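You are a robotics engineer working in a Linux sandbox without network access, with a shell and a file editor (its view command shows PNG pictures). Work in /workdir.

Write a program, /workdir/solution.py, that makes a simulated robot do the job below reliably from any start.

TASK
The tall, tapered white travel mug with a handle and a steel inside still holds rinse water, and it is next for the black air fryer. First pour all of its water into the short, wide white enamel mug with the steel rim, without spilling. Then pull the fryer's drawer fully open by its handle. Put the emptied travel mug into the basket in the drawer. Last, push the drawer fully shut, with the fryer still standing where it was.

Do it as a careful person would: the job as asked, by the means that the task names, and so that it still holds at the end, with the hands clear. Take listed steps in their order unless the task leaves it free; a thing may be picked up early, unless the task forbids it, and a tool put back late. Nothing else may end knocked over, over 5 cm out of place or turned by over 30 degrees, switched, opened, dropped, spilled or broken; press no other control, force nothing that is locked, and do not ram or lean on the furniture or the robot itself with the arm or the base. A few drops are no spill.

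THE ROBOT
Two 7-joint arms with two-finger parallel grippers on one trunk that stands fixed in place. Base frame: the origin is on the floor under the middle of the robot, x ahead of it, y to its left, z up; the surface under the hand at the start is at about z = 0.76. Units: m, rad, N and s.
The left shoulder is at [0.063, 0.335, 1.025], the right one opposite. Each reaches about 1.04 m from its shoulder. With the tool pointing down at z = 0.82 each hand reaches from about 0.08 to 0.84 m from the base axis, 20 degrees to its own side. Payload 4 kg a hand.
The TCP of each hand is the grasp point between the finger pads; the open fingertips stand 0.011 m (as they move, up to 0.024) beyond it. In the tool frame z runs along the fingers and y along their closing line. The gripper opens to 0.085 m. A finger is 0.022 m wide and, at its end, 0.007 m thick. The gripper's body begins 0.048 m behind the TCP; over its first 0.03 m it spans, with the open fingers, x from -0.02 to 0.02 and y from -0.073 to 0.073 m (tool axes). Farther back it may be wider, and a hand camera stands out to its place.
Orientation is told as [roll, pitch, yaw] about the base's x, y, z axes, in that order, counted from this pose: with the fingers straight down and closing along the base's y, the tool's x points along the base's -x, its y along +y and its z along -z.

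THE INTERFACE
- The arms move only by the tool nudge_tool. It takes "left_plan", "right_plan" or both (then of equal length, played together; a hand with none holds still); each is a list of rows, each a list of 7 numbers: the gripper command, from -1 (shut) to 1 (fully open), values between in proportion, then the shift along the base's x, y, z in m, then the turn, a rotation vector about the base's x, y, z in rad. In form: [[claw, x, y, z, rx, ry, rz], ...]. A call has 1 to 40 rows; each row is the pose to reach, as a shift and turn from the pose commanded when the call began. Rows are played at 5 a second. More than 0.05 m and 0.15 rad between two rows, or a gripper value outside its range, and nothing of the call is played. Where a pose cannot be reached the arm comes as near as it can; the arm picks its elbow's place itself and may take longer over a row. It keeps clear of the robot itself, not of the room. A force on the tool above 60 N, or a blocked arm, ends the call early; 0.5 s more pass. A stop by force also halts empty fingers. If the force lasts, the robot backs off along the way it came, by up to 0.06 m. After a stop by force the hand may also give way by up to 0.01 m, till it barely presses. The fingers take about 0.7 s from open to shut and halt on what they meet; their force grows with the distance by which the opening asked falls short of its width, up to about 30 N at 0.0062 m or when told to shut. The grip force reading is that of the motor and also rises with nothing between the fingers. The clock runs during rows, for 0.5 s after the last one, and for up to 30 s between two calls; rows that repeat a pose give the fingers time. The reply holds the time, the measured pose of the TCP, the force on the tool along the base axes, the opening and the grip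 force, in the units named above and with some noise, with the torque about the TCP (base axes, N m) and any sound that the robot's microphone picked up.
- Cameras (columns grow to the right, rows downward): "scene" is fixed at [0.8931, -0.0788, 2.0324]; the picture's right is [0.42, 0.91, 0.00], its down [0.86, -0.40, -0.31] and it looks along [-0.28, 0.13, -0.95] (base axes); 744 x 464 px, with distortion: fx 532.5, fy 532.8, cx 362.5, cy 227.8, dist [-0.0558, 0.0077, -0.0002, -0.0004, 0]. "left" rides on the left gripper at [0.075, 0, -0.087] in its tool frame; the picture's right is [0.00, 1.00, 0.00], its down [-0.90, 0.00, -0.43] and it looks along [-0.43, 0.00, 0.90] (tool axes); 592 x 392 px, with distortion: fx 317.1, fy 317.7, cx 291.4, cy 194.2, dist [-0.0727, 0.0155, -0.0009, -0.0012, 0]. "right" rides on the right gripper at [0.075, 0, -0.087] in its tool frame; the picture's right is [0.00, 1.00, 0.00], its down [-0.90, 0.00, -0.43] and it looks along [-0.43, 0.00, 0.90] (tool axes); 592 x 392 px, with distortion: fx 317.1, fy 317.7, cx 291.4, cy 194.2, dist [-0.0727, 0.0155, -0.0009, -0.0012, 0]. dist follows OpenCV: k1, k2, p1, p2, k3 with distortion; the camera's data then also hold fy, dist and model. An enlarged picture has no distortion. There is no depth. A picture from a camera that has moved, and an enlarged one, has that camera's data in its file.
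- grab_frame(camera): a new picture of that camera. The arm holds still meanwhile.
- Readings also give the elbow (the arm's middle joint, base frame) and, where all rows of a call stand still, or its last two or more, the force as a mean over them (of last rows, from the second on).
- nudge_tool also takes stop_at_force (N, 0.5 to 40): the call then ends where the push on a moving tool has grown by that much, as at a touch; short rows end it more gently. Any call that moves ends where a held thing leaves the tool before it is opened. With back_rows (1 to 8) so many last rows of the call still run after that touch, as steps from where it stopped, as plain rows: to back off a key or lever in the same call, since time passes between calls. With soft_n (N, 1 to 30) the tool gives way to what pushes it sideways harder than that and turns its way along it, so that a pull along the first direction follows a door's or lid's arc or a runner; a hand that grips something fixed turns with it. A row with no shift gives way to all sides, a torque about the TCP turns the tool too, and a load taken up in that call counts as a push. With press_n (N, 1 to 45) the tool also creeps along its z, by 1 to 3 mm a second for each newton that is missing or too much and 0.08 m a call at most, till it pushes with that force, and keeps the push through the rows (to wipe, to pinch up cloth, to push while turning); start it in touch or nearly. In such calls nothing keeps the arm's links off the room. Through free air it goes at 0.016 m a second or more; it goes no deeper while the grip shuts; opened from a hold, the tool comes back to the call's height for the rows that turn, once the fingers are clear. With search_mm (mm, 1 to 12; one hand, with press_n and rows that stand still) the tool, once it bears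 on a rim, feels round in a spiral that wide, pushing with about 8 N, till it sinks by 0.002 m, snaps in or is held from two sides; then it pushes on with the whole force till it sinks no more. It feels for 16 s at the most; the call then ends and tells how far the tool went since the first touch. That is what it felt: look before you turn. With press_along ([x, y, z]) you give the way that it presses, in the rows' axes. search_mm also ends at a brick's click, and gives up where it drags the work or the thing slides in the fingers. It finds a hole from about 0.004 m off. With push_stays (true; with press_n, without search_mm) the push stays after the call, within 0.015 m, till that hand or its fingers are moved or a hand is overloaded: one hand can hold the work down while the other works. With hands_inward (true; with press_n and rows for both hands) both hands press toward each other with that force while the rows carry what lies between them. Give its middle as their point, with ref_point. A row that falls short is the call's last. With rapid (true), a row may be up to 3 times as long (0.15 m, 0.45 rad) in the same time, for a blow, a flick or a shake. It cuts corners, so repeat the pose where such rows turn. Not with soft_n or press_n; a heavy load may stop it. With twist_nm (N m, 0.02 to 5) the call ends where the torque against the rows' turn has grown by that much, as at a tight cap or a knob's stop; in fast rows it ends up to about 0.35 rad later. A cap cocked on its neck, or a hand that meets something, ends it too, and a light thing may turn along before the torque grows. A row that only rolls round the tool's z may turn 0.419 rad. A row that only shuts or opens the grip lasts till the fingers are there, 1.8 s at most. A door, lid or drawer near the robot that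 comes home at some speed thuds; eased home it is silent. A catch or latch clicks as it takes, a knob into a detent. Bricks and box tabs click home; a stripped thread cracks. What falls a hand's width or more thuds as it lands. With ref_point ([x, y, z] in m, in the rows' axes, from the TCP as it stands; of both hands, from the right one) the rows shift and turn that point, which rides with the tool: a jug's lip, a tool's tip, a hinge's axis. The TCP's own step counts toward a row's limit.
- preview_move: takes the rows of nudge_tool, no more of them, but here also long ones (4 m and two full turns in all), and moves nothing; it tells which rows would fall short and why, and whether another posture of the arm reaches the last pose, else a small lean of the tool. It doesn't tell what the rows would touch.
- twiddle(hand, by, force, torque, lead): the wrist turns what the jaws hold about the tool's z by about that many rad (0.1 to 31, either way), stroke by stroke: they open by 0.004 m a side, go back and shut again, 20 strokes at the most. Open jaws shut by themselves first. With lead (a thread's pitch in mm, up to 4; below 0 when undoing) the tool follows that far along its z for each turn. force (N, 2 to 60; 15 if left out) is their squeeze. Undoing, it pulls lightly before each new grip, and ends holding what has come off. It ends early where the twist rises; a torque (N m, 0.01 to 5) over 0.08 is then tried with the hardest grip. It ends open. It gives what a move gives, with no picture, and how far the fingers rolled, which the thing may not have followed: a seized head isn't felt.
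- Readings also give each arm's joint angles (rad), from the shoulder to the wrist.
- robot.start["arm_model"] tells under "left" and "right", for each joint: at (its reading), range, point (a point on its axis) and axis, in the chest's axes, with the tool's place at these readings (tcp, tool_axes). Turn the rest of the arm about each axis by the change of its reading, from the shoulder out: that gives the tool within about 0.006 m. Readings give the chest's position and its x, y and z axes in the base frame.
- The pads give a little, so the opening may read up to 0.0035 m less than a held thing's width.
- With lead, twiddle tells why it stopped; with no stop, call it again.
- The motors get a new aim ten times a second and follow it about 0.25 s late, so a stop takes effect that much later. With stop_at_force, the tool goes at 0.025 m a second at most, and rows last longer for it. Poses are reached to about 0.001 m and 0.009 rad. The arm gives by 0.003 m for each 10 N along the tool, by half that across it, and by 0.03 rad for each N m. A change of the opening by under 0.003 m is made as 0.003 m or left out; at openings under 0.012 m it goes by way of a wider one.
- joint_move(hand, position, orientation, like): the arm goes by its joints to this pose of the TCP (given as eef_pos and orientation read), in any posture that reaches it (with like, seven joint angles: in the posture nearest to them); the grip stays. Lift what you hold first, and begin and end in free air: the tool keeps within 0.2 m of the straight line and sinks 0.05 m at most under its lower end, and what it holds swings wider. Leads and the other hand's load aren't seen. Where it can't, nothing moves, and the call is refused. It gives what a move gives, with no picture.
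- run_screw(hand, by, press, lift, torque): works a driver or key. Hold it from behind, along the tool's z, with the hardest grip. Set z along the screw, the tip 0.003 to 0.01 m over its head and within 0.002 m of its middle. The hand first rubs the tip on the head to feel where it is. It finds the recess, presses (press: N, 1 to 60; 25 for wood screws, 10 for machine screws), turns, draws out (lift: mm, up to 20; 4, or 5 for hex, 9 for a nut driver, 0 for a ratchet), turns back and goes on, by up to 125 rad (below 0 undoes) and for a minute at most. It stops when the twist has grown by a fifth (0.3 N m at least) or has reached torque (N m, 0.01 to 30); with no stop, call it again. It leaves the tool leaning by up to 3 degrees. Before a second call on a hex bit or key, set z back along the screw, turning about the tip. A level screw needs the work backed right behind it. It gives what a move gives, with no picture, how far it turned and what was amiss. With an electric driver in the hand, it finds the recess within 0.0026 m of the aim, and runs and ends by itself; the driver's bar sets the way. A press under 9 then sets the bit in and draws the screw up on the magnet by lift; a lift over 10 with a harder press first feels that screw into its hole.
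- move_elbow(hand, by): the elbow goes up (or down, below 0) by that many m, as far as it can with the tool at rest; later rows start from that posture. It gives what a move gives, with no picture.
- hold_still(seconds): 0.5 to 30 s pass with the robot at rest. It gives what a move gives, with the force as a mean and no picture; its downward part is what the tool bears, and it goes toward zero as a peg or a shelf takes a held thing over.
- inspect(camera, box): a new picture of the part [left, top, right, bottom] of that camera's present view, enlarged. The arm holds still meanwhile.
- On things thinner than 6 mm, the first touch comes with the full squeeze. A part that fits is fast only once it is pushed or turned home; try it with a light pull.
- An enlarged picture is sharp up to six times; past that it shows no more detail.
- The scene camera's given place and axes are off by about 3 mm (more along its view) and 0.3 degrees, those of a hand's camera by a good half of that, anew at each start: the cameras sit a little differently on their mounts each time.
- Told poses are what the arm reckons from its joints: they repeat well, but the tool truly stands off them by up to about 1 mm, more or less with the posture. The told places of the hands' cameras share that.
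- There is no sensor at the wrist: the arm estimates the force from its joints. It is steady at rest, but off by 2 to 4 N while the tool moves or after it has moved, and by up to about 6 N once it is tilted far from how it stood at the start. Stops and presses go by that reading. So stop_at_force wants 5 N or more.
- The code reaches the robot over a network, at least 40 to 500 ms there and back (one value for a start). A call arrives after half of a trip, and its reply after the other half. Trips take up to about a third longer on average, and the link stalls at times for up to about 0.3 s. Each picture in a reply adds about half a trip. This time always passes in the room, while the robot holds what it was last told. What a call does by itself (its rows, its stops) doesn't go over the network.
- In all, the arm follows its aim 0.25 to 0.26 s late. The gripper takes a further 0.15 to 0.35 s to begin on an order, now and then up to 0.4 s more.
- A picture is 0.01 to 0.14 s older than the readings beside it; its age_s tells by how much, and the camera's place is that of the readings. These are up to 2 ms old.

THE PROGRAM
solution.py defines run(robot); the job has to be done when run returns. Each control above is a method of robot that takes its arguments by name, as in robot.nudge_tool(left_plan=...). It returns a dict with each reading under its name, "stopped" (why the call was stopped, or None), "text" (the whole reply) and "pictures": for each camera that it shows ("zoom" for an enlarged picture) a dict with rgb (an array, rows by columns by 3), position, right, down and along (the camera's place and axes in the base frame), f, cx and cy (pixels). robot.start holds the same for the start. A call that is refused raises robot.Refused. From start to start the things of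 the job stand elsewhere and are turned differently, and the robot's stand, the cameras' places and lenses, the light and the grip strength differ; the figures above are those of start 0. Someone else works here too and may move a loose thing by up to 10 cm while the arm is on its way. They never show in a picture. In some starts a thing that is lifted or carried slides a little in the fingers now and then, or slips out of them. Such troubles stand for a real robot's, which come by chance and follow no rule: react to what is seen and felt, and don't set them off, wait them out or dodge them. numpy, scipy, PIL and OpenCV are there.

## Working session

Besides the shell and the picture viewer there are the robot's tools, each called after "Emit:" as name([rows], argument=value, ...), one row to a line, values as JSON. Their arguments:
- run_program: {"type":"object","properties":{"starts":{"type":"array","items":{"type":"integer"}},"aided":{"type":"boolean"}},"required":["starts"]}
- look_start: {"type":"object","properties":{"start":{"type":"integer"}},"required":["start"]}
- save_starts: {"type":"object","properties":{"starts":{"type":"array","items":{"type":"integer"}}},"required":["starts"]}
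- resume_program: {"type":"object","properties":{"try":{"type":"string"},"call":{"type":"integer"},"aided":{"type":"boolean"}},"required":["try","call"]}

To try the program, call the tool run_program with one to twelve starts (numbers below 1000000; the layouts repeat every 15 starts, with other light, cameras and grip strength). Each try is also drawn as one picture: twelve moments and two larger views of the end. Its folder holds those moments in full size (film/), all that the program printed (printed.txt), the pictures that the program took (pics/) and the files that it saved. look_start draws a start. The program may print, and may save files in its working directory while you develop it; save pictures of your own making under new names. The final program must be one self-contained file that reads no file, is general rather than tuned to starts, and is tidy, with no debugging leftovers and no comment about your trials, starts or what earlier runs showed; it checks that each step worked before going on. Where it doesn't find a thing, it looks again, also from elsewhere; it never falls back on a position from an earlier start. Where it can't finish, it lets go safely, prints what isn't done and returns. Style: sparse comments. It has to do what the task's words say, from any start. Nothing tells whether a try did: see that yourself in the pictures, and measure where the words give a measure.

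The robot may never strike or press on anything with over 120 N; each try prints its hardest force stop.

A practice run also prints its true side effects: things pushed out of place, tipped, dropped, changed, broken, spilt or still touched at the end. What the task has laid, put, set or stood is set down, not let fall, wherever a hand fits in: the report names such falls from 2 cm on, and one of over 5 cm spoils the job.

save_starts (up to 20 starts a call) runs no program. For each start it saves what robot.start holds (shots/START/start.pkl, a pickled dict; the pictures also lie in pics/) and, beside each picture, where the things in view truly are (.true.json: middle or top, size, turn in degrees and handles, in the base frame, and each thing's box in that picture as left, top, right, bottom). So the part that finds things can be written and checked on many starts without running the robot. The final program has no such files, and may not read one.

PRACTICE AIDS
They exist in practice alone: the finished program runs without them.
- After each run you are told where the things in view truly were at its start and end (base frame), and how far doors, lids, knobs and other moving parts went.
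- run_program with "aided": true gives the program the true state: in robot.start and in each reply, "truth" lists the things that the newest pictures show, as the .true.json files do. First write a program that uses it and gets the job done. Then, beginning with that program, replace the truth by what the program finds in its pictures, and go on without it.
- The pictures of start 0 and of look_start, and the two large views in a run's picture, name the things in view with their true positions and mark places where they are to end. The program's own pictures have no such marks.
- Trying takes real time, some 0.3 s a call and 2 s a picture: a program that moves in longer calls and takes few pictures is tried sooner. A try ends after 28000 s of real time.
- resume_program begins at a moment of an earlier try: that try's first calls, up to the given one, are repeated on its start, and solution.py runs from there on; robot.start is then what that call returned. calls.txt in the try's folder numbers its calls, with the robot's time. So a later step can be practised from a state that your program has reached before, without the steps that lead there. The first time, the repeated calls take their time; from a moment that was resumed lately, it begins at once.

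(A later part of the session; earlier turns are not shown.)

```bash
cd /workdir/dev; ls; wc -l a_core.py b_see.py c_body.py d_job.py z_dev.py; cat build.sh; cat /tmp/sub.py
```

```text
a_core.py
b_see.py
bak1
base.py
build.sh
c_body.py
d_aided.py
d_job.py
dr.py
e1.py
e10.py
e11.py
e12.py
e13.py
e14.py
e2.py
e3.py
e4.py
e5.py
e6.py
e7.py
e8.py
e9.py
e_head.py
hk.py
kin.py
lg.sh
mkset.py
mock.py
old_body.py
old_core.py
old_job1.py
plan0.py
plan1.py
planlib.py
sheet.py
sm.py
t_cal.py
t_dial.py
t_f.py
t_f2.py
t_h.py
t_m.py
t_ov.py
t_plan.py
t_plan2.py
t_plan3.py
t_plan4.py
t_prof.py
t_see.py
t_see2.py
tri.py
z_dev.py
  433 a_core.py
  245 b_see.py
  110 c_body.py
  513 d_job.py
   62 z_dev.py
 1363 total
#!/bin/bash
cd /workdir/dev; cat a_core.py b_see.py c_body.py d_job.py > ../solution.py
[ "$1" = final ] || { cat z_dev.py >> ../solution.py; sed -i 's/^    return pose if white and/    log("< fallen", _fmt((pose, clear[best] * white)))\n&/' ../solution.py; }
python3 -m py_compile ../solution.py && wc -l ../solution.py
def sub(f,a,b):
    f='/workdir/dev/'+f
    s=open(f).read(); assert s.count(a)==1,(f,a,s.count(a)); open(f,'w').write(s.replace(a,b))
def cut(f,a,b,new):
    f='/workdir/dev/'+f
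    s=open(f).read(); i=s.index(a); k=s.index(b,i); open(f,'w').write(s[:i]+new+s[k:])
```

```bash
cd /workdir/dev; cat d_job.py | head -520
```

```text
# ---------------------------------------------------------------- the job

LOOKOUTS = np.array([[0.4, 0.0, 0.0], [0.4, -0.3, 0.0], [0.4, 0.3, 0.0], [0.7, -0.2, 0.0], [0.7, 0.2, 0.0]])
ASIDE = {"left": np.array([0.45, 0.5, TABLE]), "right": np.array([0.45, -0.5, TABLE])}
TRIES = 7


class Job:
    def __init__(self, robot):
        self.body = Body(robot)
        self.mug = self.yaw = self.cup = self.button = self.out = self.home = self.fallen = None
        self.bare = np.zeros(TABLE_GRID.shape[:2], bool)
        self.fryer = np.full(3, np.inf)
        self.holder = None
        self.shut = None  # while the right hand is at the drawer: its place with the drawer shut
        self.emptied = self.loaded = self.cup_hidden = False

    def busy(self, hand):
        return hand == self.holder or hand == "right" and self.shut is not None

    def basket(self):
        return np.append((self.fryer + DRAWER_TRAVEL * self.out)[:2], TABLE + BASKET_FLOOR)

    def drawer(self):
        return self.basket() + np.outer([0.0, 0.08], self.out)

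    # ---- looking

    def rims(self, camera, z, size, near, within):
        """Rims of that size at height z that the camera shows, each with an enlarged picture."""
        view = self.body.view(camera)
        guesses = list(ring_guesses(view, z, size))
        if near is not None:
            guesses = sorted((g for g in guesses if dist(g, near) < within), key=lambda g: dist(g, near)) + [near]
        for guess in guesses:
            box = view.box(guess, 0.09)
            zoom = box and self.body.zoom(camera, box)
            rim = zoom and fit_rim(zoom, guess, size)
            if rim and abs(rim["beyond"]) < 0.008 + 0.04 * (view.eye[2] - z):
                expected = near is not None and dist(rim["place"], near) < 0.018
                if rim["share"] > (0.3 if expected else 0.7):
                    yield rim, zoom

    def see_mug(self, camera):
        z = TABLE + MUG_HEIGHT if self.mug is None else self.mug[2]
        yaws = rad(np.arange(-180, 180))
        for rim, zoom in self.rims(camera, z, MUG_RIM, self.mug, 0.5):
            scores = handle_scores(zoom, rim["place"], yaws)
            yaw = yaws[ndimage.gaussian_filter1d(scores, 1.5, mode="wrap").argmax()]
            rival = scores[np.abs(wrap(yaws - yaw)) > 0.4].max()
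            if rim["shine"] > 0.2 and scores.max() > max(0.4, 1.3 * rival):
                self.mug, self.yaw, self.fallen = rim["place"], yaw, None
                return True
        return False

    def see_fallen(self, camera):
        view = self.body.view(camera)
        for guess in fallen_guesses(view, self.mug):
            pose = fit_fallen(view, guess)
            if pose is not None:
                self.fallen = pose
                return True
        return False

    def clutter(self):
        """Where the table has never been seen bare, or the enamel mug stands."""
        self.bare |= bare_table(self.body.view("scene"))
        return TABLE_GRID[~self.bare | (dist(TABLE_GRID[..., :2], self.cup[:2]) < 0.07)][:, :2]

    def cup_seen_by(self, camera):
        rims = self.rims(camera, TABLE + CUP_HEIGHT, CUP_RIM, self.cup, 0.25)
        return next((rim["place"] for rim, _ in rims if rim["shine"] < 0.2), None)

    def see_cup(self, camera):
        place = self.cup_seen_by(camera)
        if place is not None:
            self.cup = place
        return place is not None

    def see_fryer(self, camera):
        view = self.body.view(camera)
        button = find_button(view)
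        if button is None:
            return False
        out, clearness = fryer_axis(view, button)
        if clearness > 0.3:
            self.place_fryer(button, out)
        return clearness > 0.3

    def place_fryer(self, button, out):
        self.button, self.out, self.fryer = button, out, button + BUTTON_TO_BASKET * out

    def find(self, name, see, z, size=None, near=None):
        """Looks from where the free hands are, then from over each place that may hold the thing."""
        hands = [hand for hand in OTHER if not self.busy(hand)]
        if any(see(hand) for hand in hands):
            return
        hints = list(ring_guesses(self.body.view("scene"), z, size)) if size else []
        if near is not None:
            hints = sorted(hints + [near], key=lambda hint: 0.15 if hint is near else dist(hint, near))
        for hint in hints + list(LOOKOUTS + z * UP):
            for hand in sorted(hands, key=lambda h: dist(self.body.arms[h].shoulder, hint)):
                if self.watch(hand, hint) and see(hand):
                    return
        raise Failed(f"{name} was not found")

    def find_mug(self):
        def see(camera):
            return self.see_mug(camera) or self.emptied and self.see_fallen(camera)

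        self.find("the travel mug", see, TABLE + MUG_HEIGHT, MUG_RIM, self.mug)

    def find_cup(self):
        self.find("the enamel mug", self.see_cup, TABLE + CUP_HEIGHT, CUP_RIM, self.cup)

    def mug_sits(self, hand):
        """Whether the hand's camera shows the mug's rim where the hook has it."""
        place, R = mug_in(self.body.pose(hand))
        rim = fit_rim(self.body.view(hand), place, MUG_RIM, R)
        return bool(rim) and rim["share"] > 0.3 and dist(rim["place"], place) < 0.008 and abs(rim["beyond"]) < 0.008

    def holds_water(self):
        return water_tint(self.body.view(self.holder), *mug_in(self.body.pose(self.holder))) > 0.025

    # ---- planning and keeping the arms apart

    def trial(self, hand, others=None, **known):
        if others is None:
            other = OTHER[hand]
            others = self.occupied(other) if self.busy(other) else self.body.arms[other].stowed()
        return Trial(self.body.arms[hand], others, self.fryer, **known)

    def trial_in_hand(self):
        place, R = mug_in(self.body.pose(self.holder))
        q = self.body.joints(self.holder)
        return self.trial(self.holder, start=place, yaw=bearing(R[:, 0]), q=q, first=q)

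    def plan_pull(self):
        grip = self.button + BUTTON_TO_GRIP * self.out + (GRIP_HEIGHT - BUTTON_HEIGHT) * UP
        trial = self.trial("right", self.body.arms["left"].stowed(), grip=grip, out=self.out)
        return try_pulling(trial).ranked()[0]

    def use(self, trial):
        return try_loading(trial, self.basket()) if self.emptied else try_pouring(trial, self.cup)

    def ways(self, stands=None, onward=True):
        """For each arm that can, its ways to take the mug from the stands (place, yaw), `onward` to its next use."""
        stands = np.array([[*self.mug, self.yaw]]) if stands is None else stands
        loading, others, trials = onward and self.emptied, None, {}
        if loading and self.shut is None:
            others = self.body.arms["right"].points(self.plan_pull()["q"])
        for hand in ["left"] if loading else OTHER:
            trial = self.trial(hand, others)
            trial.branch(stand=range(len(stands)))
            chosen = stands[trial["stand"].astype(int)]
            trial["place"], trial["yaw"] = chosen[:, :3], chosen[:, 3]
            with contextlib.suppress(Failed):
                if loading:
                    keep_apart(trial, trial["place"], trial["yaw"], self.drawer(), 0.2)
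                trials[hand] = self.use(try_taking(trial)) if onward else try_taking(trial)
        return trials

    def occupied(self, hand):
        points = self.body.arms[hand].points(self.body.joints(hand))
        if hand == self.holder:
            points = np.vstack([points, mug_in(self.body.pose(hand))[0] - 0.06 * UP])
        return points

    def travel(self, hand, q):
        return self.body.travel(hand, q, self.occupied(OTHER[hand]), self.fryer)

    def watch(self, hand, target, sweep=(), blockers=None):
        """Aims a free hand's camera at the target from outside the other arm's sweep."""
        if self.busy(hand):
            return False
        others = self.occupied(OTHER[hand])
        trial = self.trial(hand, np.vstack([others, *sweep]), target=target)
        try:
            try_watching(trial, others if blockers is None else np.vstack(blockers))
        except Failed:
            return False
        trial["cost"] = trial["cost"] + 0.05 * np.abs(trial["q"] - self.body.joints(hand)).sum(1)
        return any(self.travel(hand, plan["q"]) for plan in trial.ranked(6))

    def make_way(self, hand, plan, poses):
        """Takes the other arm out of this hand's way; for a pour, to where it sees the cup."""
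        other, sweep = OTHER[hand], self.body.arms[hand].sweep(plan["first"], poses)
        if "cup" in plan and self.watch(other, plan["cup"], sweep, sweep[-9:-5]):
            return
        if gap(sweep, self.occupied(other)).min() < 0.19 and not self.watch(other, ASIDE[other], sweep):
            if gap(sweep, self.occupied(other)).min() < 0.14:
                raise Failed("the other arm found no place out of the way")

    def go_to(self, hand, plan, poses, opening):
        self.make_way(hand, plan, poses)
        self.body.grip(hand, opening)
        if self.travel(hand, plan["first"]):
            return
        other = OTHER[hand]
        self.watch(other, ASIDE[other], self.body.arms[hand].sweep(plan["first"], poses))
        if not self.travel(hand, plan["first"]):
            raise Failed(f"the {hand} arm found no way to its work")

    # ---- handling the mug

    def fetch(self, trials):
        """Lifts the mug by the best of the ways."""
        hand = max(trials, key=lambda h: trials[h].ranked()[0]["score"])
        plan = trials[hand].ranked()[0]
        self.go_to(hand, plan, course(plan), ROUND_STRAP)
        if self.come_down(hand, plan) and self.hook(hand):
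            self.holder = hand
            if self.body.shift(hand, 0.015 * UP, 0.004) and self.mug_sits(hand):
                self.body.shift(hand, (CARRY - 0.015) * UP, 0.012)
                return True
            self.land(holding(self.mug, self.yaw))
        self.leave_mug(hand, plan["hover"])
        return False

    def come_down(self, hand, plan):
        for rise, step in ((NEAR, 0.02), (0.0, 0.005)):
            if not self.see_mug(hand):
                return False
            if dist(self.mug, plan["place"]) > 0.02 or abs(wrap(self.yaw - plan["yaw"])) > 0.25:
                return False
            if not self.body.line(hand, holding(self.mug + rise * UP, self.yaw), step, stop_at_force=8):
                return False
        return self.mug_sits(hand)

    def hook(self, hand):
        """Shuts the fingers in the loop; a wide reading means that the pads pinch the strap instead."""
        body = self.body
        for _ in range(3):
            body.grip(hand, 0.0)
            if body.opening(hand) < 0.0152:
                return body.opening(hand) > 0.008
            body.grip(hand, 0.03)
            body.shift(hand, 0.0025 * heading(self.yaw))
        return False

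    def carry(self, plan, back=False):
        count = int(max(8, dist(plan["start"], plan["goal"]) / 0.015, abs(plan["spin"]) / 0.08))
        return self.body.play(self.holder, [carrying(plan, 1 - u if back else u) for u in steps(count)])

    def land(self, pose, opening=ROUND_STRAP):
        """Lowers the mug till it stands, and lets go."""
        body, hand = self.body, self.holder
        if body.line(hand, (pose[0] + 0.008 * UP, pose[1]), 0.005, stop_at_force=8):
            body.shift(hand, -0.014 * UP, 0.002, stop_at_force=6)
        body.grip(hand, opening)
        self.holder = None

    def leave_mug(self, hand, hover):
        self.body.grip(hand, ROUND_STRAP)
        self.body.shift(hand, (TABLE + MUG_HEIGHT + hover - mug_in(self.body.pose(hand))[0][2]) * UP, 0.015)
        if not self.see_mug(hand):
            self.find_mug()

    def put_down(self):
        """Stands the mug on bare table, placed and turned to suit its next use."""
        hand = self.holder
        spots = np.vstack([open_spots(self.clutter()), self.home])
        trial = try_standing(self.trial_in_hand(), spots, self.cup, self.drawer())
        stands, which = np.unique(np.column_stack([trial["end"], trial["aim"]]), axis=0, return_inverse=True)
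        worth = np.full(len(stands), -3.0)
        for later in self.ways(stands).values():
            np.maximum.at(worth, later["stand"].astype(int), later["room"] - later["cost"])
        trial["cost"] = trial["cost"] - worth[which.ravel()]
        plan = trial.ranked()[0]
        self.make_way(hand, plan, course(plan))
        if not self.carry(plan):
            raise Failed("the travel mug could not be carried back")
        self.body.line(hand, lowering(plan, 0.6), 0.015)
        self.land(lowering(plan, 1.0))
        self.mug, self.yaw = plan["end"], wrap(plan["aim"])
        self.leave_mug(hand, plan["hover"])

    def stand_anew(self):
        if self.shut is not None:
            self.shut_drawer()
        trials = self.ways(onward=False)
        if not trials:
            raise Failed("neither arm can take the travel mug")
        if self.fetch(trials):
            self.put_down()

    def stand_up(self):
        if self.shut is not None:
            self.shut_drawer()
        body, plans, clutter = self.body, {}, self.clutter()
        for hand in OTHER:
            with contextlib.suppress(Failed):
                trial = self.trial(hand, place=self.fallen[:3], yaw=self.fallen[3])
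                plans[hand] = try_righting(trial, open_spots(clutter), clutter).ranked()[0]
        if not plans:
            raise Failed("neither arm can take the fallen travel mug")
        hand, plan = max(plans.items(), key=lambda item: item[1]["score"])
        self.go_to(hand, plan, [righting(plan, stage) for stage in steps(28, 0, 7)], WIDE)
        if self.clasp(hand, plan):
            if not body.play(hand, [righting(plan, stage) for stage in steps(60, 1, 4)]):
                raise Failed("the fallen travel mug could not be stood up")
            self.land(righting(plan, 5), WIDE)
            self.mug = plan["end"] + MUG_HEIGHT * UP
            body.play(hand, [righting(plan, stage) for stage in steps(16, 5, 7)])
        else:
            body.grip(hand, WIDE)
            body.play(hand, [righting(plan, stage) for stage in (0.5, 0)])
        self.find_mug()

    def clasp(self, hand, plan):
        body = self.body
        if not self.see_fallen(hand) or dist(self.fallen[:3], plan["place"]) > 0.03:
            return False
        plan["place"], plan["yaw"] = self.fallen[:3], plan["yaw"] + wrap(self.fallen[3] - plan["yaw"])
        if body.line(hand, righting(plan, 0.5)) and body.line(hand, righting(plan, 1), 0.005, stop_at_force=8):
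            body.grip(hand, 0.0)
        if 0.069 < body.opening(hand) < 0.079:
            self.holder = hand
        return self.holder == hand

    def bring(self, finish):
        """One attempt to bring the mug to its next use and `finish` that."""
        if not self.holder:
            trials = self.ways()
            if not trials:
                self.stand_anew()
            if not (trials and self.fetch(trials)):
                return False
        try:
            plan = self.use(self.trial_in_hand()).ranked()[0] if self.mug_sits(self.holder) else None
        except Failed:
            plan = None
        if plan is None:
            self.put_down()
            return False
        self.make_way(self.holder, plan, course(plan))
        return self.carry(plan) and self.mug_sits(self.holder) and finish(plan)

    def after_slip(self):
        hand, self.holder = self.holder, None
        self.mug = np.append(mug_in(self.body.pose(hand))[0][:2], TABLE + MUG_HEIGHT)
        self.body.grip(hand, ROUND_STRAP)
        self.body.shift(hand, 0.05 * UP)
        self.find_mug()

    def keep_at(self, attempt, trouble):
        for _ in range(TRIES):
            try:
                if self.fallen is not None:
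                    self.stand_up()
                elif attempt():
                    return
            except Slipped:
                if not self.holder:
                    raise
                self.after_slip()
        raise Failed(trouble)

    # ---- pouring

    def cup_stays(self):
        for camera in (OTHER[self.holder], "scene"):
            place = self.cup_seen_by(camera)
            if place is not None:
                return dist(place, self.cup) < 0.018
        return self.cup_hidden

    def tip_out(self, plan):
        body, hand = self.body, self.holder
        reached = 0.0
        for until, rows in ((0.36, 12), (0.7, 22), (1.0, 20)):
            if reached < 0.5 and not self.cup_stays():
                break
            if not body.play(hand, [tipping(plan, u) for u in steps(rows, reached, until)]):
                break
            reached = until
        else:
            body.wait(3.0)
            self.emptied = True
        tilt = np.arccos(np.clip(mug_in(body.pose(hand))[1][2, 2], -1, 1)) / FULL_TILT
        if not body.play(hand, [tipping(plan, u) for u in steps(int(21 * tilt) + 1, tilt, 0.0)]):
            raise Failed("the travel mug could not be righted")
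        self.emptied = self.emptied and not self.holds_water()
        if not self.emptied:
            self.carry(plan, back=True)
            self.find_cup()
            self.cup_hidden = dist(self.cup, plan["cup"]) < 0.018
        return self.emptied

    # ---- the drawer

    def stand_ready(self):
        if self.holder:
            self.put_down()
        elif self.ways():
            return True
        else:
            self.stand_anew()
        return False

    def set_in_basket(self, plan):
        body, hand = self.body, self.holder
        if not body.play(hand, [lowering(plan, u) for u in steps(30, 0.0, 0.92)], stop_at_force=8):
            body.line(hand, lowering(plan, 0.0), 0.015)
            self.put_down()
            return False
        self.land(lowering(plan, 1.0))
        body.play(hand, [lowering(plan, u) for u in steps(12, 1.0, 0.0)])
        self.mug = plan["end"]
        if not (self.watch(hand, self.mug) and self.see_mug(hand)):
            raise Failed("the travel mug was not seen standing in the basket")
        return True

    def button_shift(self):
        button = find_button(self.body.view("right"))
        if button is None:
            raise Failed("the drawer's handle was not seen from near")
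        return button - self.button

    def take_drawer(self):
        body, plan = self.body, self.plan_pull()
        self.go_to("right", plan, [pulling(plan, where) for where in PULL], 0.07)
        body.line("right", pulling(plan, (0.0, 0.12)))
        off = self.button_shift()
        if np.linalg.norm(off) > 0.03:
            raise Failed("the drawer's handle is not where it should be")
        self.place_fryer(self.button + off, self.out)
        self.shut = plan["grip"] = plan["grip"] + off
        if not (body.line("right", pulling(plan, (0.0, 0.06)))
                and body.line("right", pulling(plan, (0.0, 0.0)), 0.005, stop_at_force=8)):
            raise Failed("the hand did not reach the drawer's handle")
        body.grip("right", 0.0, soft_n=4)
        if not 0.028 < body.opening("right") < 0.042:
            raise Failed("the drawer's handle was not caught")
        self.shut = body.pose("right")[0]

    def slide(self, to, step, **options):
        """Moves the held drawer to `to` metres open; gives how far the hand then is from shut."""
        body = self.body
        body.shift("right", (to - (body.pose("right")[0] - self.shut) @ self.out) * self.out, step, **options)
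        return (body.pose("right")[0] - self.shut) * [1, 1, 0]

    def leave_drawer(self):
        self.shut = None
        self.body.grip("right", 0.07)
        self.body.shift("right", -0.12 * self.body.pose("right")[1][:, 2])

    # ---- the steps

    def survey(self):
        self.bare = bare_table(self.body.view("scene"))
        if not self.see_fryer("scene"):
            self.find("the fryer", self.see_fryer, TABLE + BUTTON_HEIGHT)
        self.find_mug()
        self.find_cup()
        self.home = self.mug

    def pour(self):
        self.keep_at(lambda: self.emptied or self.bring(self.tip_out), "the travel mug could not be emptied")

    def open_drawer(self):
        """The hand stays on the handle: the fryer would rock under a loaded, open drawer."""
        self.keep_at(self.stand_ready, "the travel mug could not be stood ready")
        self.take_drawer()
        self.slide(0.02, 0.0007)
        self.place_fryer(self.button, unit(self.slide(DRAWER_TRAVEL - 0.008, 0.012, soft_n=5)))
        if abs(self.slide(DRAWER_TRAVEL + 0.008, 0.0006, stop_at_force=6) @ self.out - DRAWER_TRAVEL) > 0.009:
            raise Failed("the drawer did not come to its stop")

    def load(self):
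        def attempt():
            if self.shut is None:
                self.open_drawer()
            return self.loaded or self.bring(self.set_in_basket)

        self.keep_at(attempt, "the travel mug could not be brought into the basket")

    def shut_drawer(self):
        body = self.body
        p, R = body.pose("right")
        self.make_way("right", dict(first=body.joints("right")),
                      between((p, R), (self.shut, R), 0.06, 1.0) + [(self.shut - 0.12 * R[:, 2], R)])
        self.slide(0.008, 0.012, soft_n=5)
        for to in (0.004, 0.001, -0.001, -0.002):
            self.slide(to, 0.001)
        self.leave_drawer()
        if np.linalg.norm(self.button_shift()) > 0.005:
            raise Failed("the drawer's button is not back in its place")
        body.shift("right", (0.12 - STAND_OFF) * R[:, 2])

    def let_go(self):
        with contextlib.suppress(Failed, self.body.robot.Refused):
            if self.holder:
                self.put_down()
        if self.shut is not None:
            self.leave_drawer()


def run(robot):
    job = Job(robot)
    tasks = [("finding the things", job.survey), ("pouring out the water", job.pour),
             ("opening the drawer", job.open_drawer), ("putting the mug in the basket", job.load),
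             ("shutting the drawer", job.shut_drawer)]
    for done, (_, task) in enumerate(tasks):
        try:
            task()
        except (Failed, robot.Refused) as reason:
            print(f"Stopped: {reason}. Not done: {', '.join(name for name, _ in tasks[done:])}.")
            job.let_go()
            return
    print("Done.")
```

```bash
cd /workdir/dev; cat a_core.py
```

```text
"""Pour the travel mug into the enamel mug, then shut it in the air fryer's basket."""
import contextlib
import itertools

import cv2
import numpy as np
from scipy import ndimage, signal
from scipy.spatial import cKDTree
from scipy.spatial.transform import Rotation

rad = np.radians
UP = np.array([0.0, 0.0, 1.0])
OTHER = {"left": "right", "right": "left"}
TOOL_DOWN = np.diag([-1.0, 1.0, -1.0])
CAMERA_IN_TOOL = np.array([0.075, 0.0, -0.087])
CAMERA_LEAN = np.arcsin(0.43)
POLE = np.array([[-0.05, 0.0, z] for z in np.arange(0.8, 1.65, 0.07)])
SWIVELS = rad([-60, -40, -20, 0, 20, 40, 60])
TABLE = 0.76

# "Mug" is the travel mug and "cup" the enamel one; each is placed by the middle of its rim.
MUG_HEIGHT, MUG_RADIUS, CUP_HEIGHT = 0.124, 0.042, 0.078
HOVER, LOW_HOVER, NEAR, CARRY = 0.18, 0.12, 0.07, 0.1
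FULL_TILT = rad(106)
WIDE, ROUND_STRAP = 0.085, 0.048
# The mug's wall as heights and radii, and the tilt at which it lies when it has fallen.
WALL = [0.0, 0.02, 0.04, 0.06, 0.08, 0.1, 0.124], [0.0315, 0.0339, 0.0366, 0.0397, 0.041, 0.042, 0.043]
LYING = rad(82)

# The fryer is placed by its red button; lengths count outward along the drawer, heights from the table.
BUTTON_HEIGHT, GRIP_HEIGHT, BASKET_FLOOR, OVER_DRAWER = 0.193, 0.141, 0.048, 0.22
BUTTON_TO_GRIP, BUTTON_TO_BASKET, DRAWER_TRAVEL, STAND_OFF = 0.036, -0.159, 0.235, 0.22


class Failed(Exception):
    pass


class Slipped(Failed):
    pass


# ---------------------------------------------------------------- geometry

def unit(v):
    v = np.asarray(v, float)
    return v / np.linalg.norm(v, axis=-1, keepdims=True)


def dist(a, b):
    return np.linalg.norm(np.subtract(a, b), axis=-1)


def gap(places, others):
    return cKDTree(others).query(places)[0]


def wrap(a):
    return (a + np.pi) % (2 * np.pi) - np.pi


def heading(a):
    a = np.asarray(a, float)
    return np.stack([np.cos(a), np.sin(a), 0 * a], -1)


def bearing(v):
    return np.arctan2(v[..., 1], v[..., 0])


def about(axis, angle):
    return Rotation.from_rotvec(np.asarray(axis, float) * np.asarray(angle, float)[..., None]).as_matrix()


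def apply(R, v):
    return np.einsum("...ij,...j->...i", R, v)


def inverse(R):
    return np.swapaxes(R, -1, -2)


def turn_between(Ra, Rb):
    return Rotation.from_matrix(Rb @ Ra.T).as_rotvec()


def leaning(yaw, lean):
    """Tool axes with the fingers `lean` from straight down toward `yaw`, the camera on top."""
    return about(UP, yaw) @ about([0, 1, 0], np.pi - np.asarray(lean)) @ np.diag([-1.0, -1.0, 1.0])


def between(a, b, step, turn):
    """Poses from a (left out) to b, at most `step` and `turn` apart."""
    spin = turn_between(a[1], b[1])
    n = int(max(1, np.ceil(dist(a[0], b[0]) / step), np.ceil(np.linalg.norm(spin) / turn)))
    return [(a[0] + (b[0] - a[0]) * t, Rotation.from_rotvec(spin * t).as_matrix() @ a[1])
            for t in np.arange(1, n + 1) / n]


# ---------------------------------------------------------------- arm model

class Arm:
    """Kinematics of one arm, for many postures at once."""

    def __init__(self, model, chest):
        self.at, self.range = np.array(model["at"]), np.array(model["range"])
        self.point, self.axis = np.array(model["point"]) + chest, unit(model["axis"])
        self.tcp, self.axes = np.array(model["tcp"]) + chest, np.array(model["tool_axes"]).T
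        self.skew = np.array([np.cross(np.eye(3), a) for a in self.axis])
        tip, R, joints, axes = (x[0] for x in self.forward(np.zeros((1, 7))))
        self.upright, self.sign, self.shoulder = R, np.sign(axes.sum(1)), joints[1]
        self.upper, self.fore, self.hand = np.diff([joints[1, 2], joints[3, 2], joints[5, 2], tip[2]])
        self.column = self.shoulder - np.outer([0.0, 0.08, 0.16], UP)

    def forward(self, q):
        R, shift = np.broadcast_to(np.eye(3), (len(q), 3, 3)), 0.0
        joints, axes = [], []
        for i, K in enumerate(self.skew):
            joints.append(R @ self.point[i] + shift)
            axes.append(R @ self.axis[i])
            d = (q[:, i] - self.at[i])[:, None, None]
            R = R @ (np.eye(3) + np.sin(d) * K + (1 - np.cos(d)) * (K @ K))
            shift = joints[-1] - R @ self.point[i]
        return R @ self.tcp + shift, R @ self.axes, np.stack(joints, 1), np.stack(axes, 1)

    def follow(self, q, p, R, rounds=2):
        """The postures nearest to q that reach the poses, and how far they miss."""
        for k in range(rounds + 1):
            tip, now, joints, axes = self.forward(q)
            error = np.hstack([p - tip, 0.15 * np.cross(inverse(now), inverse(R)).sum(1)])
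            if k < rounds:
                Jt = np.concatenate([np.cross(axes, tip[:, None] - joints), 0.3 * axes], 2)
                step = Jt @ np.linalg.solve(inverse(Jt) @ Jt + 1e-4 * np.eye(6), error[..., None])
                q = np.clip(q + step[..., 0], *self.range.T)
        return q, np.linalg.norm(error, axis=1)

    def posture(self, p, R, swivel, flip):
        """Postures with the elbow `swivel` from straight up; `flip` picks the wrist's branch."""
        reach = p - self.hand * R[..., 2] - self.shoulder
        span = np.linalg.norm(reach, axis=-1, keepdims=True)
        along = np.broadcast_to(reach / span, (len(swivel), 3))
        side = unit(np.cross(UP, along))
        out = np.cross(along, side) * np.cos(swivel)[:, None] + side * np.sin(swivel)[:, None]
        c = np.clip((self.upper ** 2 + span ** 2 - self.fore ** 2) / (2 * self.upper * span), -1, 0.995)
        upper = along * c + out * np.sqrt(1 - c * c)
        q, F = [], np.eye(3)
        for link, other in ((upper, 0), (unit(reach - upper * self.upper), 0), (R[..., 2], flip)):
            v = apply(inverse(F), link)
            q += [wrap(bearing(v) + np.pi * other), np.arccos(np.clip(v[:, 2], -1, 1)) * (1 - 2 * other)]
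            F = F @ about(UP, q[-2]) @ about([0, 1, 0], q[-1])
        q.append(bearing((inverse(F) @ R @ self.upright.T)[..., 0]))
        return self.follow(np.clip(np.stack(q, 1) * self.sign, *self.range.T), p, R, 5)[0]

    def body(self, q):
        """Points along the upper arm (4), the forearm (4) and the hand (4), then the camera."""
        tip, R, joints, _ = self.forward(q)
        t = np.array([0.25, 0.5, 0.75, 1.0])[:, None]
        ends = [joints[:, 1], joints[:, 3], joints[:, 5], tip]
        links = [a[:, None] + (b - a)[:, None] * t for a, b in zip(ends, ends[1:])]
        return np.concatenate(links + [(tip + R @ CAMERA_IN_TOOL)[:, None]], 1)

    def sweep(self, q, poses):
        """The points of the arm at each of the poses, going there from posture q."""
        postures = [q]
        for pose in poses:
            postures.append(self.follow(postures[-1][None], *pose, 4)[0][0])
        return self.body(np.array(postures[1:]))

    def points(self, q):
        return np.vstack([self.column, self.body(q[None])[0]])

    def stowed(self):
        outward = [0.2, 0.5 * np.sign(self.shoulder[1]), 0.84]
        return np.vstack([self.column, self.shoulder + np.outer([0.1, 0.2, 0.3, 0.4], outward)])


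def clearance(arm, q, others, fryer, lowest=0.14):
    """Room to spare in each posture: 1 is ample, below 0 is too little."""
    body = arm.body(q)
    beside = dist(body[:, 3:, :2], fryer[:2]) - 0.18
    return np.min([
        (np.minimum(q - arm.range[:, 0], arm.range[:, 1] - q).min(1) - 0.05) / 0.25,
        (gap(body, others).min(1) - 0.15) / 0.06,
        (gap(body[:, 7:], arm.column).min(1) - 0.15) / 0.06,
        (body[:, :9, 2].min(1) - TABLE - lowest) / 0.04,
        np.maximum(beside, body[:, 3:, 2] - TABLE - 0.38).min(1) / 0.015,
    ], 0)


class Trial:
    """Plays many candidate motions on the arm model and keeps those with room to spare."""

    def __init__(self, arm, others, fryer, **known):
        self.arm, self.others, self.fryer = arm, np.vstack([POLE, others]), fryer
        self.data = {k: np.array([v], float) for k, v in dict(known, room=1, cost=0).items()}

    def __getitem__(self, name):
        return self.data[name]

    def __setitem__(self, name, value):
        self.data[name] = value

    def keep(self, which):
        self.data = {k: v[which] for k, v in self.data.items()}
        if not len(self["room"]):
            raise Failed("the arm has no room for the motion")

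    def branch(self, **choices):
        grid = np.array(list(itertools.product(*choices.values())), float)
        n = len(self["room"])
        self.keep(np.repeat(np.arange(n), len(grid)))
        self.data.update(zip(choices, np.tile(grid, (n, 1)).T))

    def begin(self, motion, step=None, swivels=SWIVELS):
        self.branch(swivel=swivels, flip=[0, 1])
        self["first"] = self["q"] = self.arm.posture(*motion(self, step), self["swivel"], self["flip"])
        self["cost"] = self["cost"] + 0.1 * np.abs(self["swivel"])
        self.go(motion, [step])

    def go(self, motion, steps, **limits):
        for step in steps:
            q, miss = self.arm.follow(self["q"], *motion(self, step))
            self["room"] = np.min([
                self["room"], clearance(self.arm, q, self.others, self.fryer, **limits), (q[:, 3] - 0.2) / 0.3,
                (0.004 - miss) / 0.003, (0.7 - np.abs(q - self["q"]).max(1)) / 0.35], 0)
            self["q"] = q
            self.keep(self["room"] > 0)

    def ranked(self, count=1):
        score = self["room"] - self["cost"]
        return [dict({k: v[i] for k, v in self.data.items()}, score=score[i]) for i in np.argsort(-score)[:count]]


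# ---------------------------------------------------------------- motions
# Each gives the tool's pose for one plan or a whole trial. The mug's x axis points away from its handle.

# The pads reach into the handle's loop, so that its top is clamped behind them.
HOOK = np.array([-0.056, 0.0, -0.037]), leaning(0.0, rad(10))


def tool_for(place, R):
    return place + apply(R, HOOK[0]), R @ HOOK[1]


def mug_in(tool):
    R = tool[1] @ HOOK[1].T
    return tool[0] - R @ HOOK[0], R


def holding(place, yaw, tilt=0.0):
    """The mug is tilted back toward its handle about its middle."""
    R = about(UP, yaw) @ about([0, -1, 0], tilt)
    return tool_for(place + MUG_HEIGHT / 2 * (R[..., 2] - UP), R)


def toppled(place, yaw, tilt=LYING):
    """The middle of the foot and the axes of a mug that rests on its foot's edge, its mouth toward `yaw`."""
    return place + np.multiply.outer(WALL[1][0] * np.sin(tilt), UP), about(UP, yaw) @ about([0, 1, 0], tilt)


def lifting(plan, rise):
    return holding(plan["place"] + np.multiply.outer(rise, UP), plan["yaw"])


def carrying(plan, u):
    along, way = u * u * (3 - 2 * u), plan["goal"] - plan["start"]
    place = plan["start"] + way * np.where(way > 0, [along, along, min(1, 4 * u)], [along, along, max(0, 4 * u - 3)])
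    return holding(place, plan["yaw"] + u * plan["spin"], min(1, 3 * u) * plan["tilt"])


def lowering(plan, u):
    place = plan["goal"] + u * (plan["end"] - plan["goal"])
    return holding(place, plan["yaw"] + plan["spin"], np.maximum(plan["rest"], (1 - 1.1 * u) * plan["tilt"]))


def leaving(plan, u):
    return holding(plan["end"] + np.multiply.outer(u * plan["hover"], UP), plan["yaw"] + plan["spin"])


def tipping(plan, u):
    """Tilts the mug with the rim's point `lip` just over the cup's opening."""
    yaw, tilt = plan["yaw"] + plan["spin"] + u * plan["drift"], u * FULL_TILT
    way = heading(yaw + plan["lip"])
    R = about(np.cross(UP, way), tilt + 0 * yaw) @ about(UP, yaw)
    over = np.interp(tilt, rad([0, 15, 30, 45, 60, 75, 90]), [0.146, 0.127, 0.088, 0.054, 0.037, 0.027, 0.021])
    return tool_for(plan["cup"] - 0.011 * way + over * UP - MUG_RADIUS * apply(R, heading(plan["lip"])), R)


def righting(plan, stage):
    """Looks at the fallen mug (stage 0), clasps it (1), lifts (2), carries (3), rights (4), stands (5) and leaves it.

    Clasped `reversed`, which keeps the hand away from the mouth's end, it is only laid down elsewhere."""
    rise, moved, turned, back = (np.interp(stage, range(8), course) for course in (
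        [0.17, 0, 0.1, 0.1, 0.04, 0, 0, 0.16], [0, 0, 0, 1, 1, 1, 1, 1],
        [0, 0, 0, 0, 1, 1, 1, 1], [0, 0, 0, 0, 0, 0, 0.08, 0.08]))
    place = plan["place"] + moved * (plan["end"] - plan["place"]) + rise * UP
    foot, R = toppled(place, plan["yaw"] + moved * plan["spin"], LYING * (1 - turned * (1 - plan["reversed"])))
    lean = np.where(plan["reversed"], 95, np.interp(stage, [0, 0.5], [97, 75]))
    tool = R @ leaning(0.0, rad(lean)) @ about(UP, np.pi * plan["reversed"])
    return foot + apply(R, np.array([-0.004, 0.0, 0.032])) - back * tool[..., 2], tool


PULL = [(0.0, STAND_OFF), (0.0, 0.12), (0.0, 0.06), *((out, 0.0) for out in np.linspace(0, DRAWER_TRAVEL, 5))]


def pulling(plan, where):
    """The hand with the drawer `out` metres open, `back` metres off its handle."""
    out, back = where
    R = leaning(bearing(-plan["out"]), plan["lean"])
    return plan["grip"] + out * plan["out"] - back * R[..., 2], R


def watching(plan, _=None):
    sight = leaning(plan["around"], plan["slant"])
    R = sight @ about(UP, plan["roll"]) @ about([0, 1, 0], CAMERA_LEAN)
    return plan["target"] - sight[..., 2] * plan["away"][..., None] - R @ CAMERA_IN_TOOL, R


def steps(count, first=0.0, last=1.0):
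    return np.linspace(first, last, count + 1)[1:]


def choose_hover(trial):
    trial.branch(hover=[HOVER, LOW_HOVER])
    trial["cost"] = trial["cost"] + 5 * (HOVER - trial["hover"])


def try_taking(trial):
    choose_hover(trial)
    trial.begin(lambda plan, _: lifting(plan, plan["hover"]))
    trial.go(lifting, [LOW_HOVER, 0.06, 0.0, 0.05, CARRY])
    trial["start"] = trial["place"] + CARRY * UP
    return trial


def try_carrying(trial, tilt=0.0):
    trial.branch(turns=[-1, 0, 1], tilt=[tilt])
    trial["spin"] = wrap(trial["aim"] - trial["yaw"]) + 2 * np.pi * trial["turns"]
    trial["cost"] = trial["cost"] + 0.04 * np.abs(trial["spin"]) + 0.3 * dist(trial["start"], trial["goal"])
    trial.keep(np.abs(trial["spin"]) < 4.3)
    trial.go(carrying, steps(18))
    return trial


def try_pouring(trial, cup):
    trial.branch(aim=rad(np.arange(0, 360, 20)))
    other_shoulder = trial.arm.shoulder * [1, -1, 1]
    trial["cost"] = trial["cost"] + 0.3 * np.maximum(0, np.cos(trial["aim"] - bearing(cup - other_shoulder))) ** 2
    trial["cup"] = np.tile(cup, (len(trial["aim"]), 1))
    trial["goal"] = cup - 0.053 * heading(trial["aim"]) + 0.146 * UP
    try_carrying(trial)
    trial.branch(lip=rad([-60, -30, 0, 30, 60]), drift=rad([-40, 0, 40]))
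    trial["cost"] = trial["cost"] + 0.15 * np.abs(trial["lip"]) + 0.1 * np.abs(trial["drift"])
    trial.go(tipping, np.linspace(0, 1, 13))
    return trial


def keep_apart(trial, place, yaw, things, least):
    mug = np.stack([place, place - 0.06 * heading(yaw)])
    trial.keep(gap(mug[..., :2], things[:, :2]).min(0) > least)


def try_standing(trial, spots, cup, drawer):
    trial.branch(spot=range(len(spots)), aim=rad(np.arange(0, 360, 30)), rest=[0.0])
    trial["end"] = spots[trial["spot"].astype(int)]
    trial["goal"] = trial["end"] + CARRY * UP
    trial["cost"] = trial["cost"] + 0.03 * trial["spot"]
    keep_apart(trial, trial["end"], trial["aim"], cup[None], 0.14)
    keep_apart(trial, trial["end"], trial["aim"], drawer, 0.22)
    try_carrying(trial)
    trial.go(lowering, steps(2))
    choose_hover(trial)
    trial.go(leaving, steps(3))
    return trial


def try_loading(trial, basket):
    """At the end of the arm's reach the mug is set down leaning by `rest`."""
    trial.branch(aim=bearing(basket - trial.arm.shoulder) + rad([-20, 0, 20]), rest=rad([0, 7]))
    trial["cost"] = trial["cost"] + 5 * trial["rest"]
    trial["end"] = basket + 0.013 * heading(trial["aim"]) + MUG_HEIGHT * UP
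    trial["goal"] = trial["end"] + (OVER_DRAWER - BASKET_FLOOR) * UP
    try_carrying(trial, rad(20))
    trial.go(lowering, steps(5))
    return trial


def try_righting(trial, spots, clutter):
    trial.branch(reversed=[0, 1])
    trial["end"], trial["spin"] = trial["place"], 0 * trial["yaw"]
    trial.begin(righting, 0)
    trial.go(righting, steps(6, 0, 2))
    trial.branch(spot=range(len(spots)), spin=rad(np.arange(-195, 200, 15)))
    trial["end"] = spots[trial["spot"].astype(int)] - MUG_HEIGHT * UP
    trial["cost"] = trial["cost"] + 1.5 * trial["reversed"] + 0.04 * np.abs(trial["spin"])
    trial.go(righting, steps(16, 2, 3))
    trial.go(righting, steps(12, 3, 6), lowest=0.05)
    hand = trial.arm.body(trial["q"])[:, 8:12]
    trial["room"] = np.minimum(trial["room"], (gap(hand[..., :2], clutter).min(1) - 0.055) / 0.04)
    trial.go(righting, steps(3, 6, 7), lowest=0.05)
    return trial


def try_pulling(trial):
    trial.branch(lean=rad([45, 50, 55, 60]))
    trial["cost"] = trial["cost"] + np.abs(trial["lean"] - rad(55))
    trial.begin(pulling, PULL[0])
    trial.go(pulling, PULL)
    return trial


def try_watching(trial, blockers):
    trial.branch(around=rad(np.arange(0, 360, 20)), slant=rad([15, 30, 45, 57]), away=[0.38, 0.5, 0.62, 0.75],
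                 roll=rad([0, 60, -60, 180]))
    trial.keep(watching(trial)[0][:, 2] > TABLE + 0.27)
    trial.begin(watching, swivels=rad([-40, 0, 40]))
    back = -leaning(trial["around"], trial["slant"])[..., 2] * trial["away"][:, None]
    free = gap(trial["target"][:, None] + back[:, None] * steps(8)[1:, None], blockers).min(1)
    trial["room"] = np.minimum(trial["room"], 0.6)
    trial["cost"] = trial["cost"] + 0.6 * trial["away"] + 0.15 * trial["slant"] + 10 * np.maximum(0, 0.13 - free)
    return trial


def course(plan):
    """The tool's poses for a planned use of the mug."""
    poses = [lifting(plan, rise) for rise in (plan["hover"], NEAR, 0.0, CARRY)] if "place" in plan else []
    if "goal" in plan:
        poses += [carrying(plan, u) for u in steps(9)]
    if "end" in plan:
        poses += [lowering(plan, u) for u in steps(2)]
    if "lip" in plan:
        poses += [tipping(plan, u) for u in steps(8)]
    return poses
```

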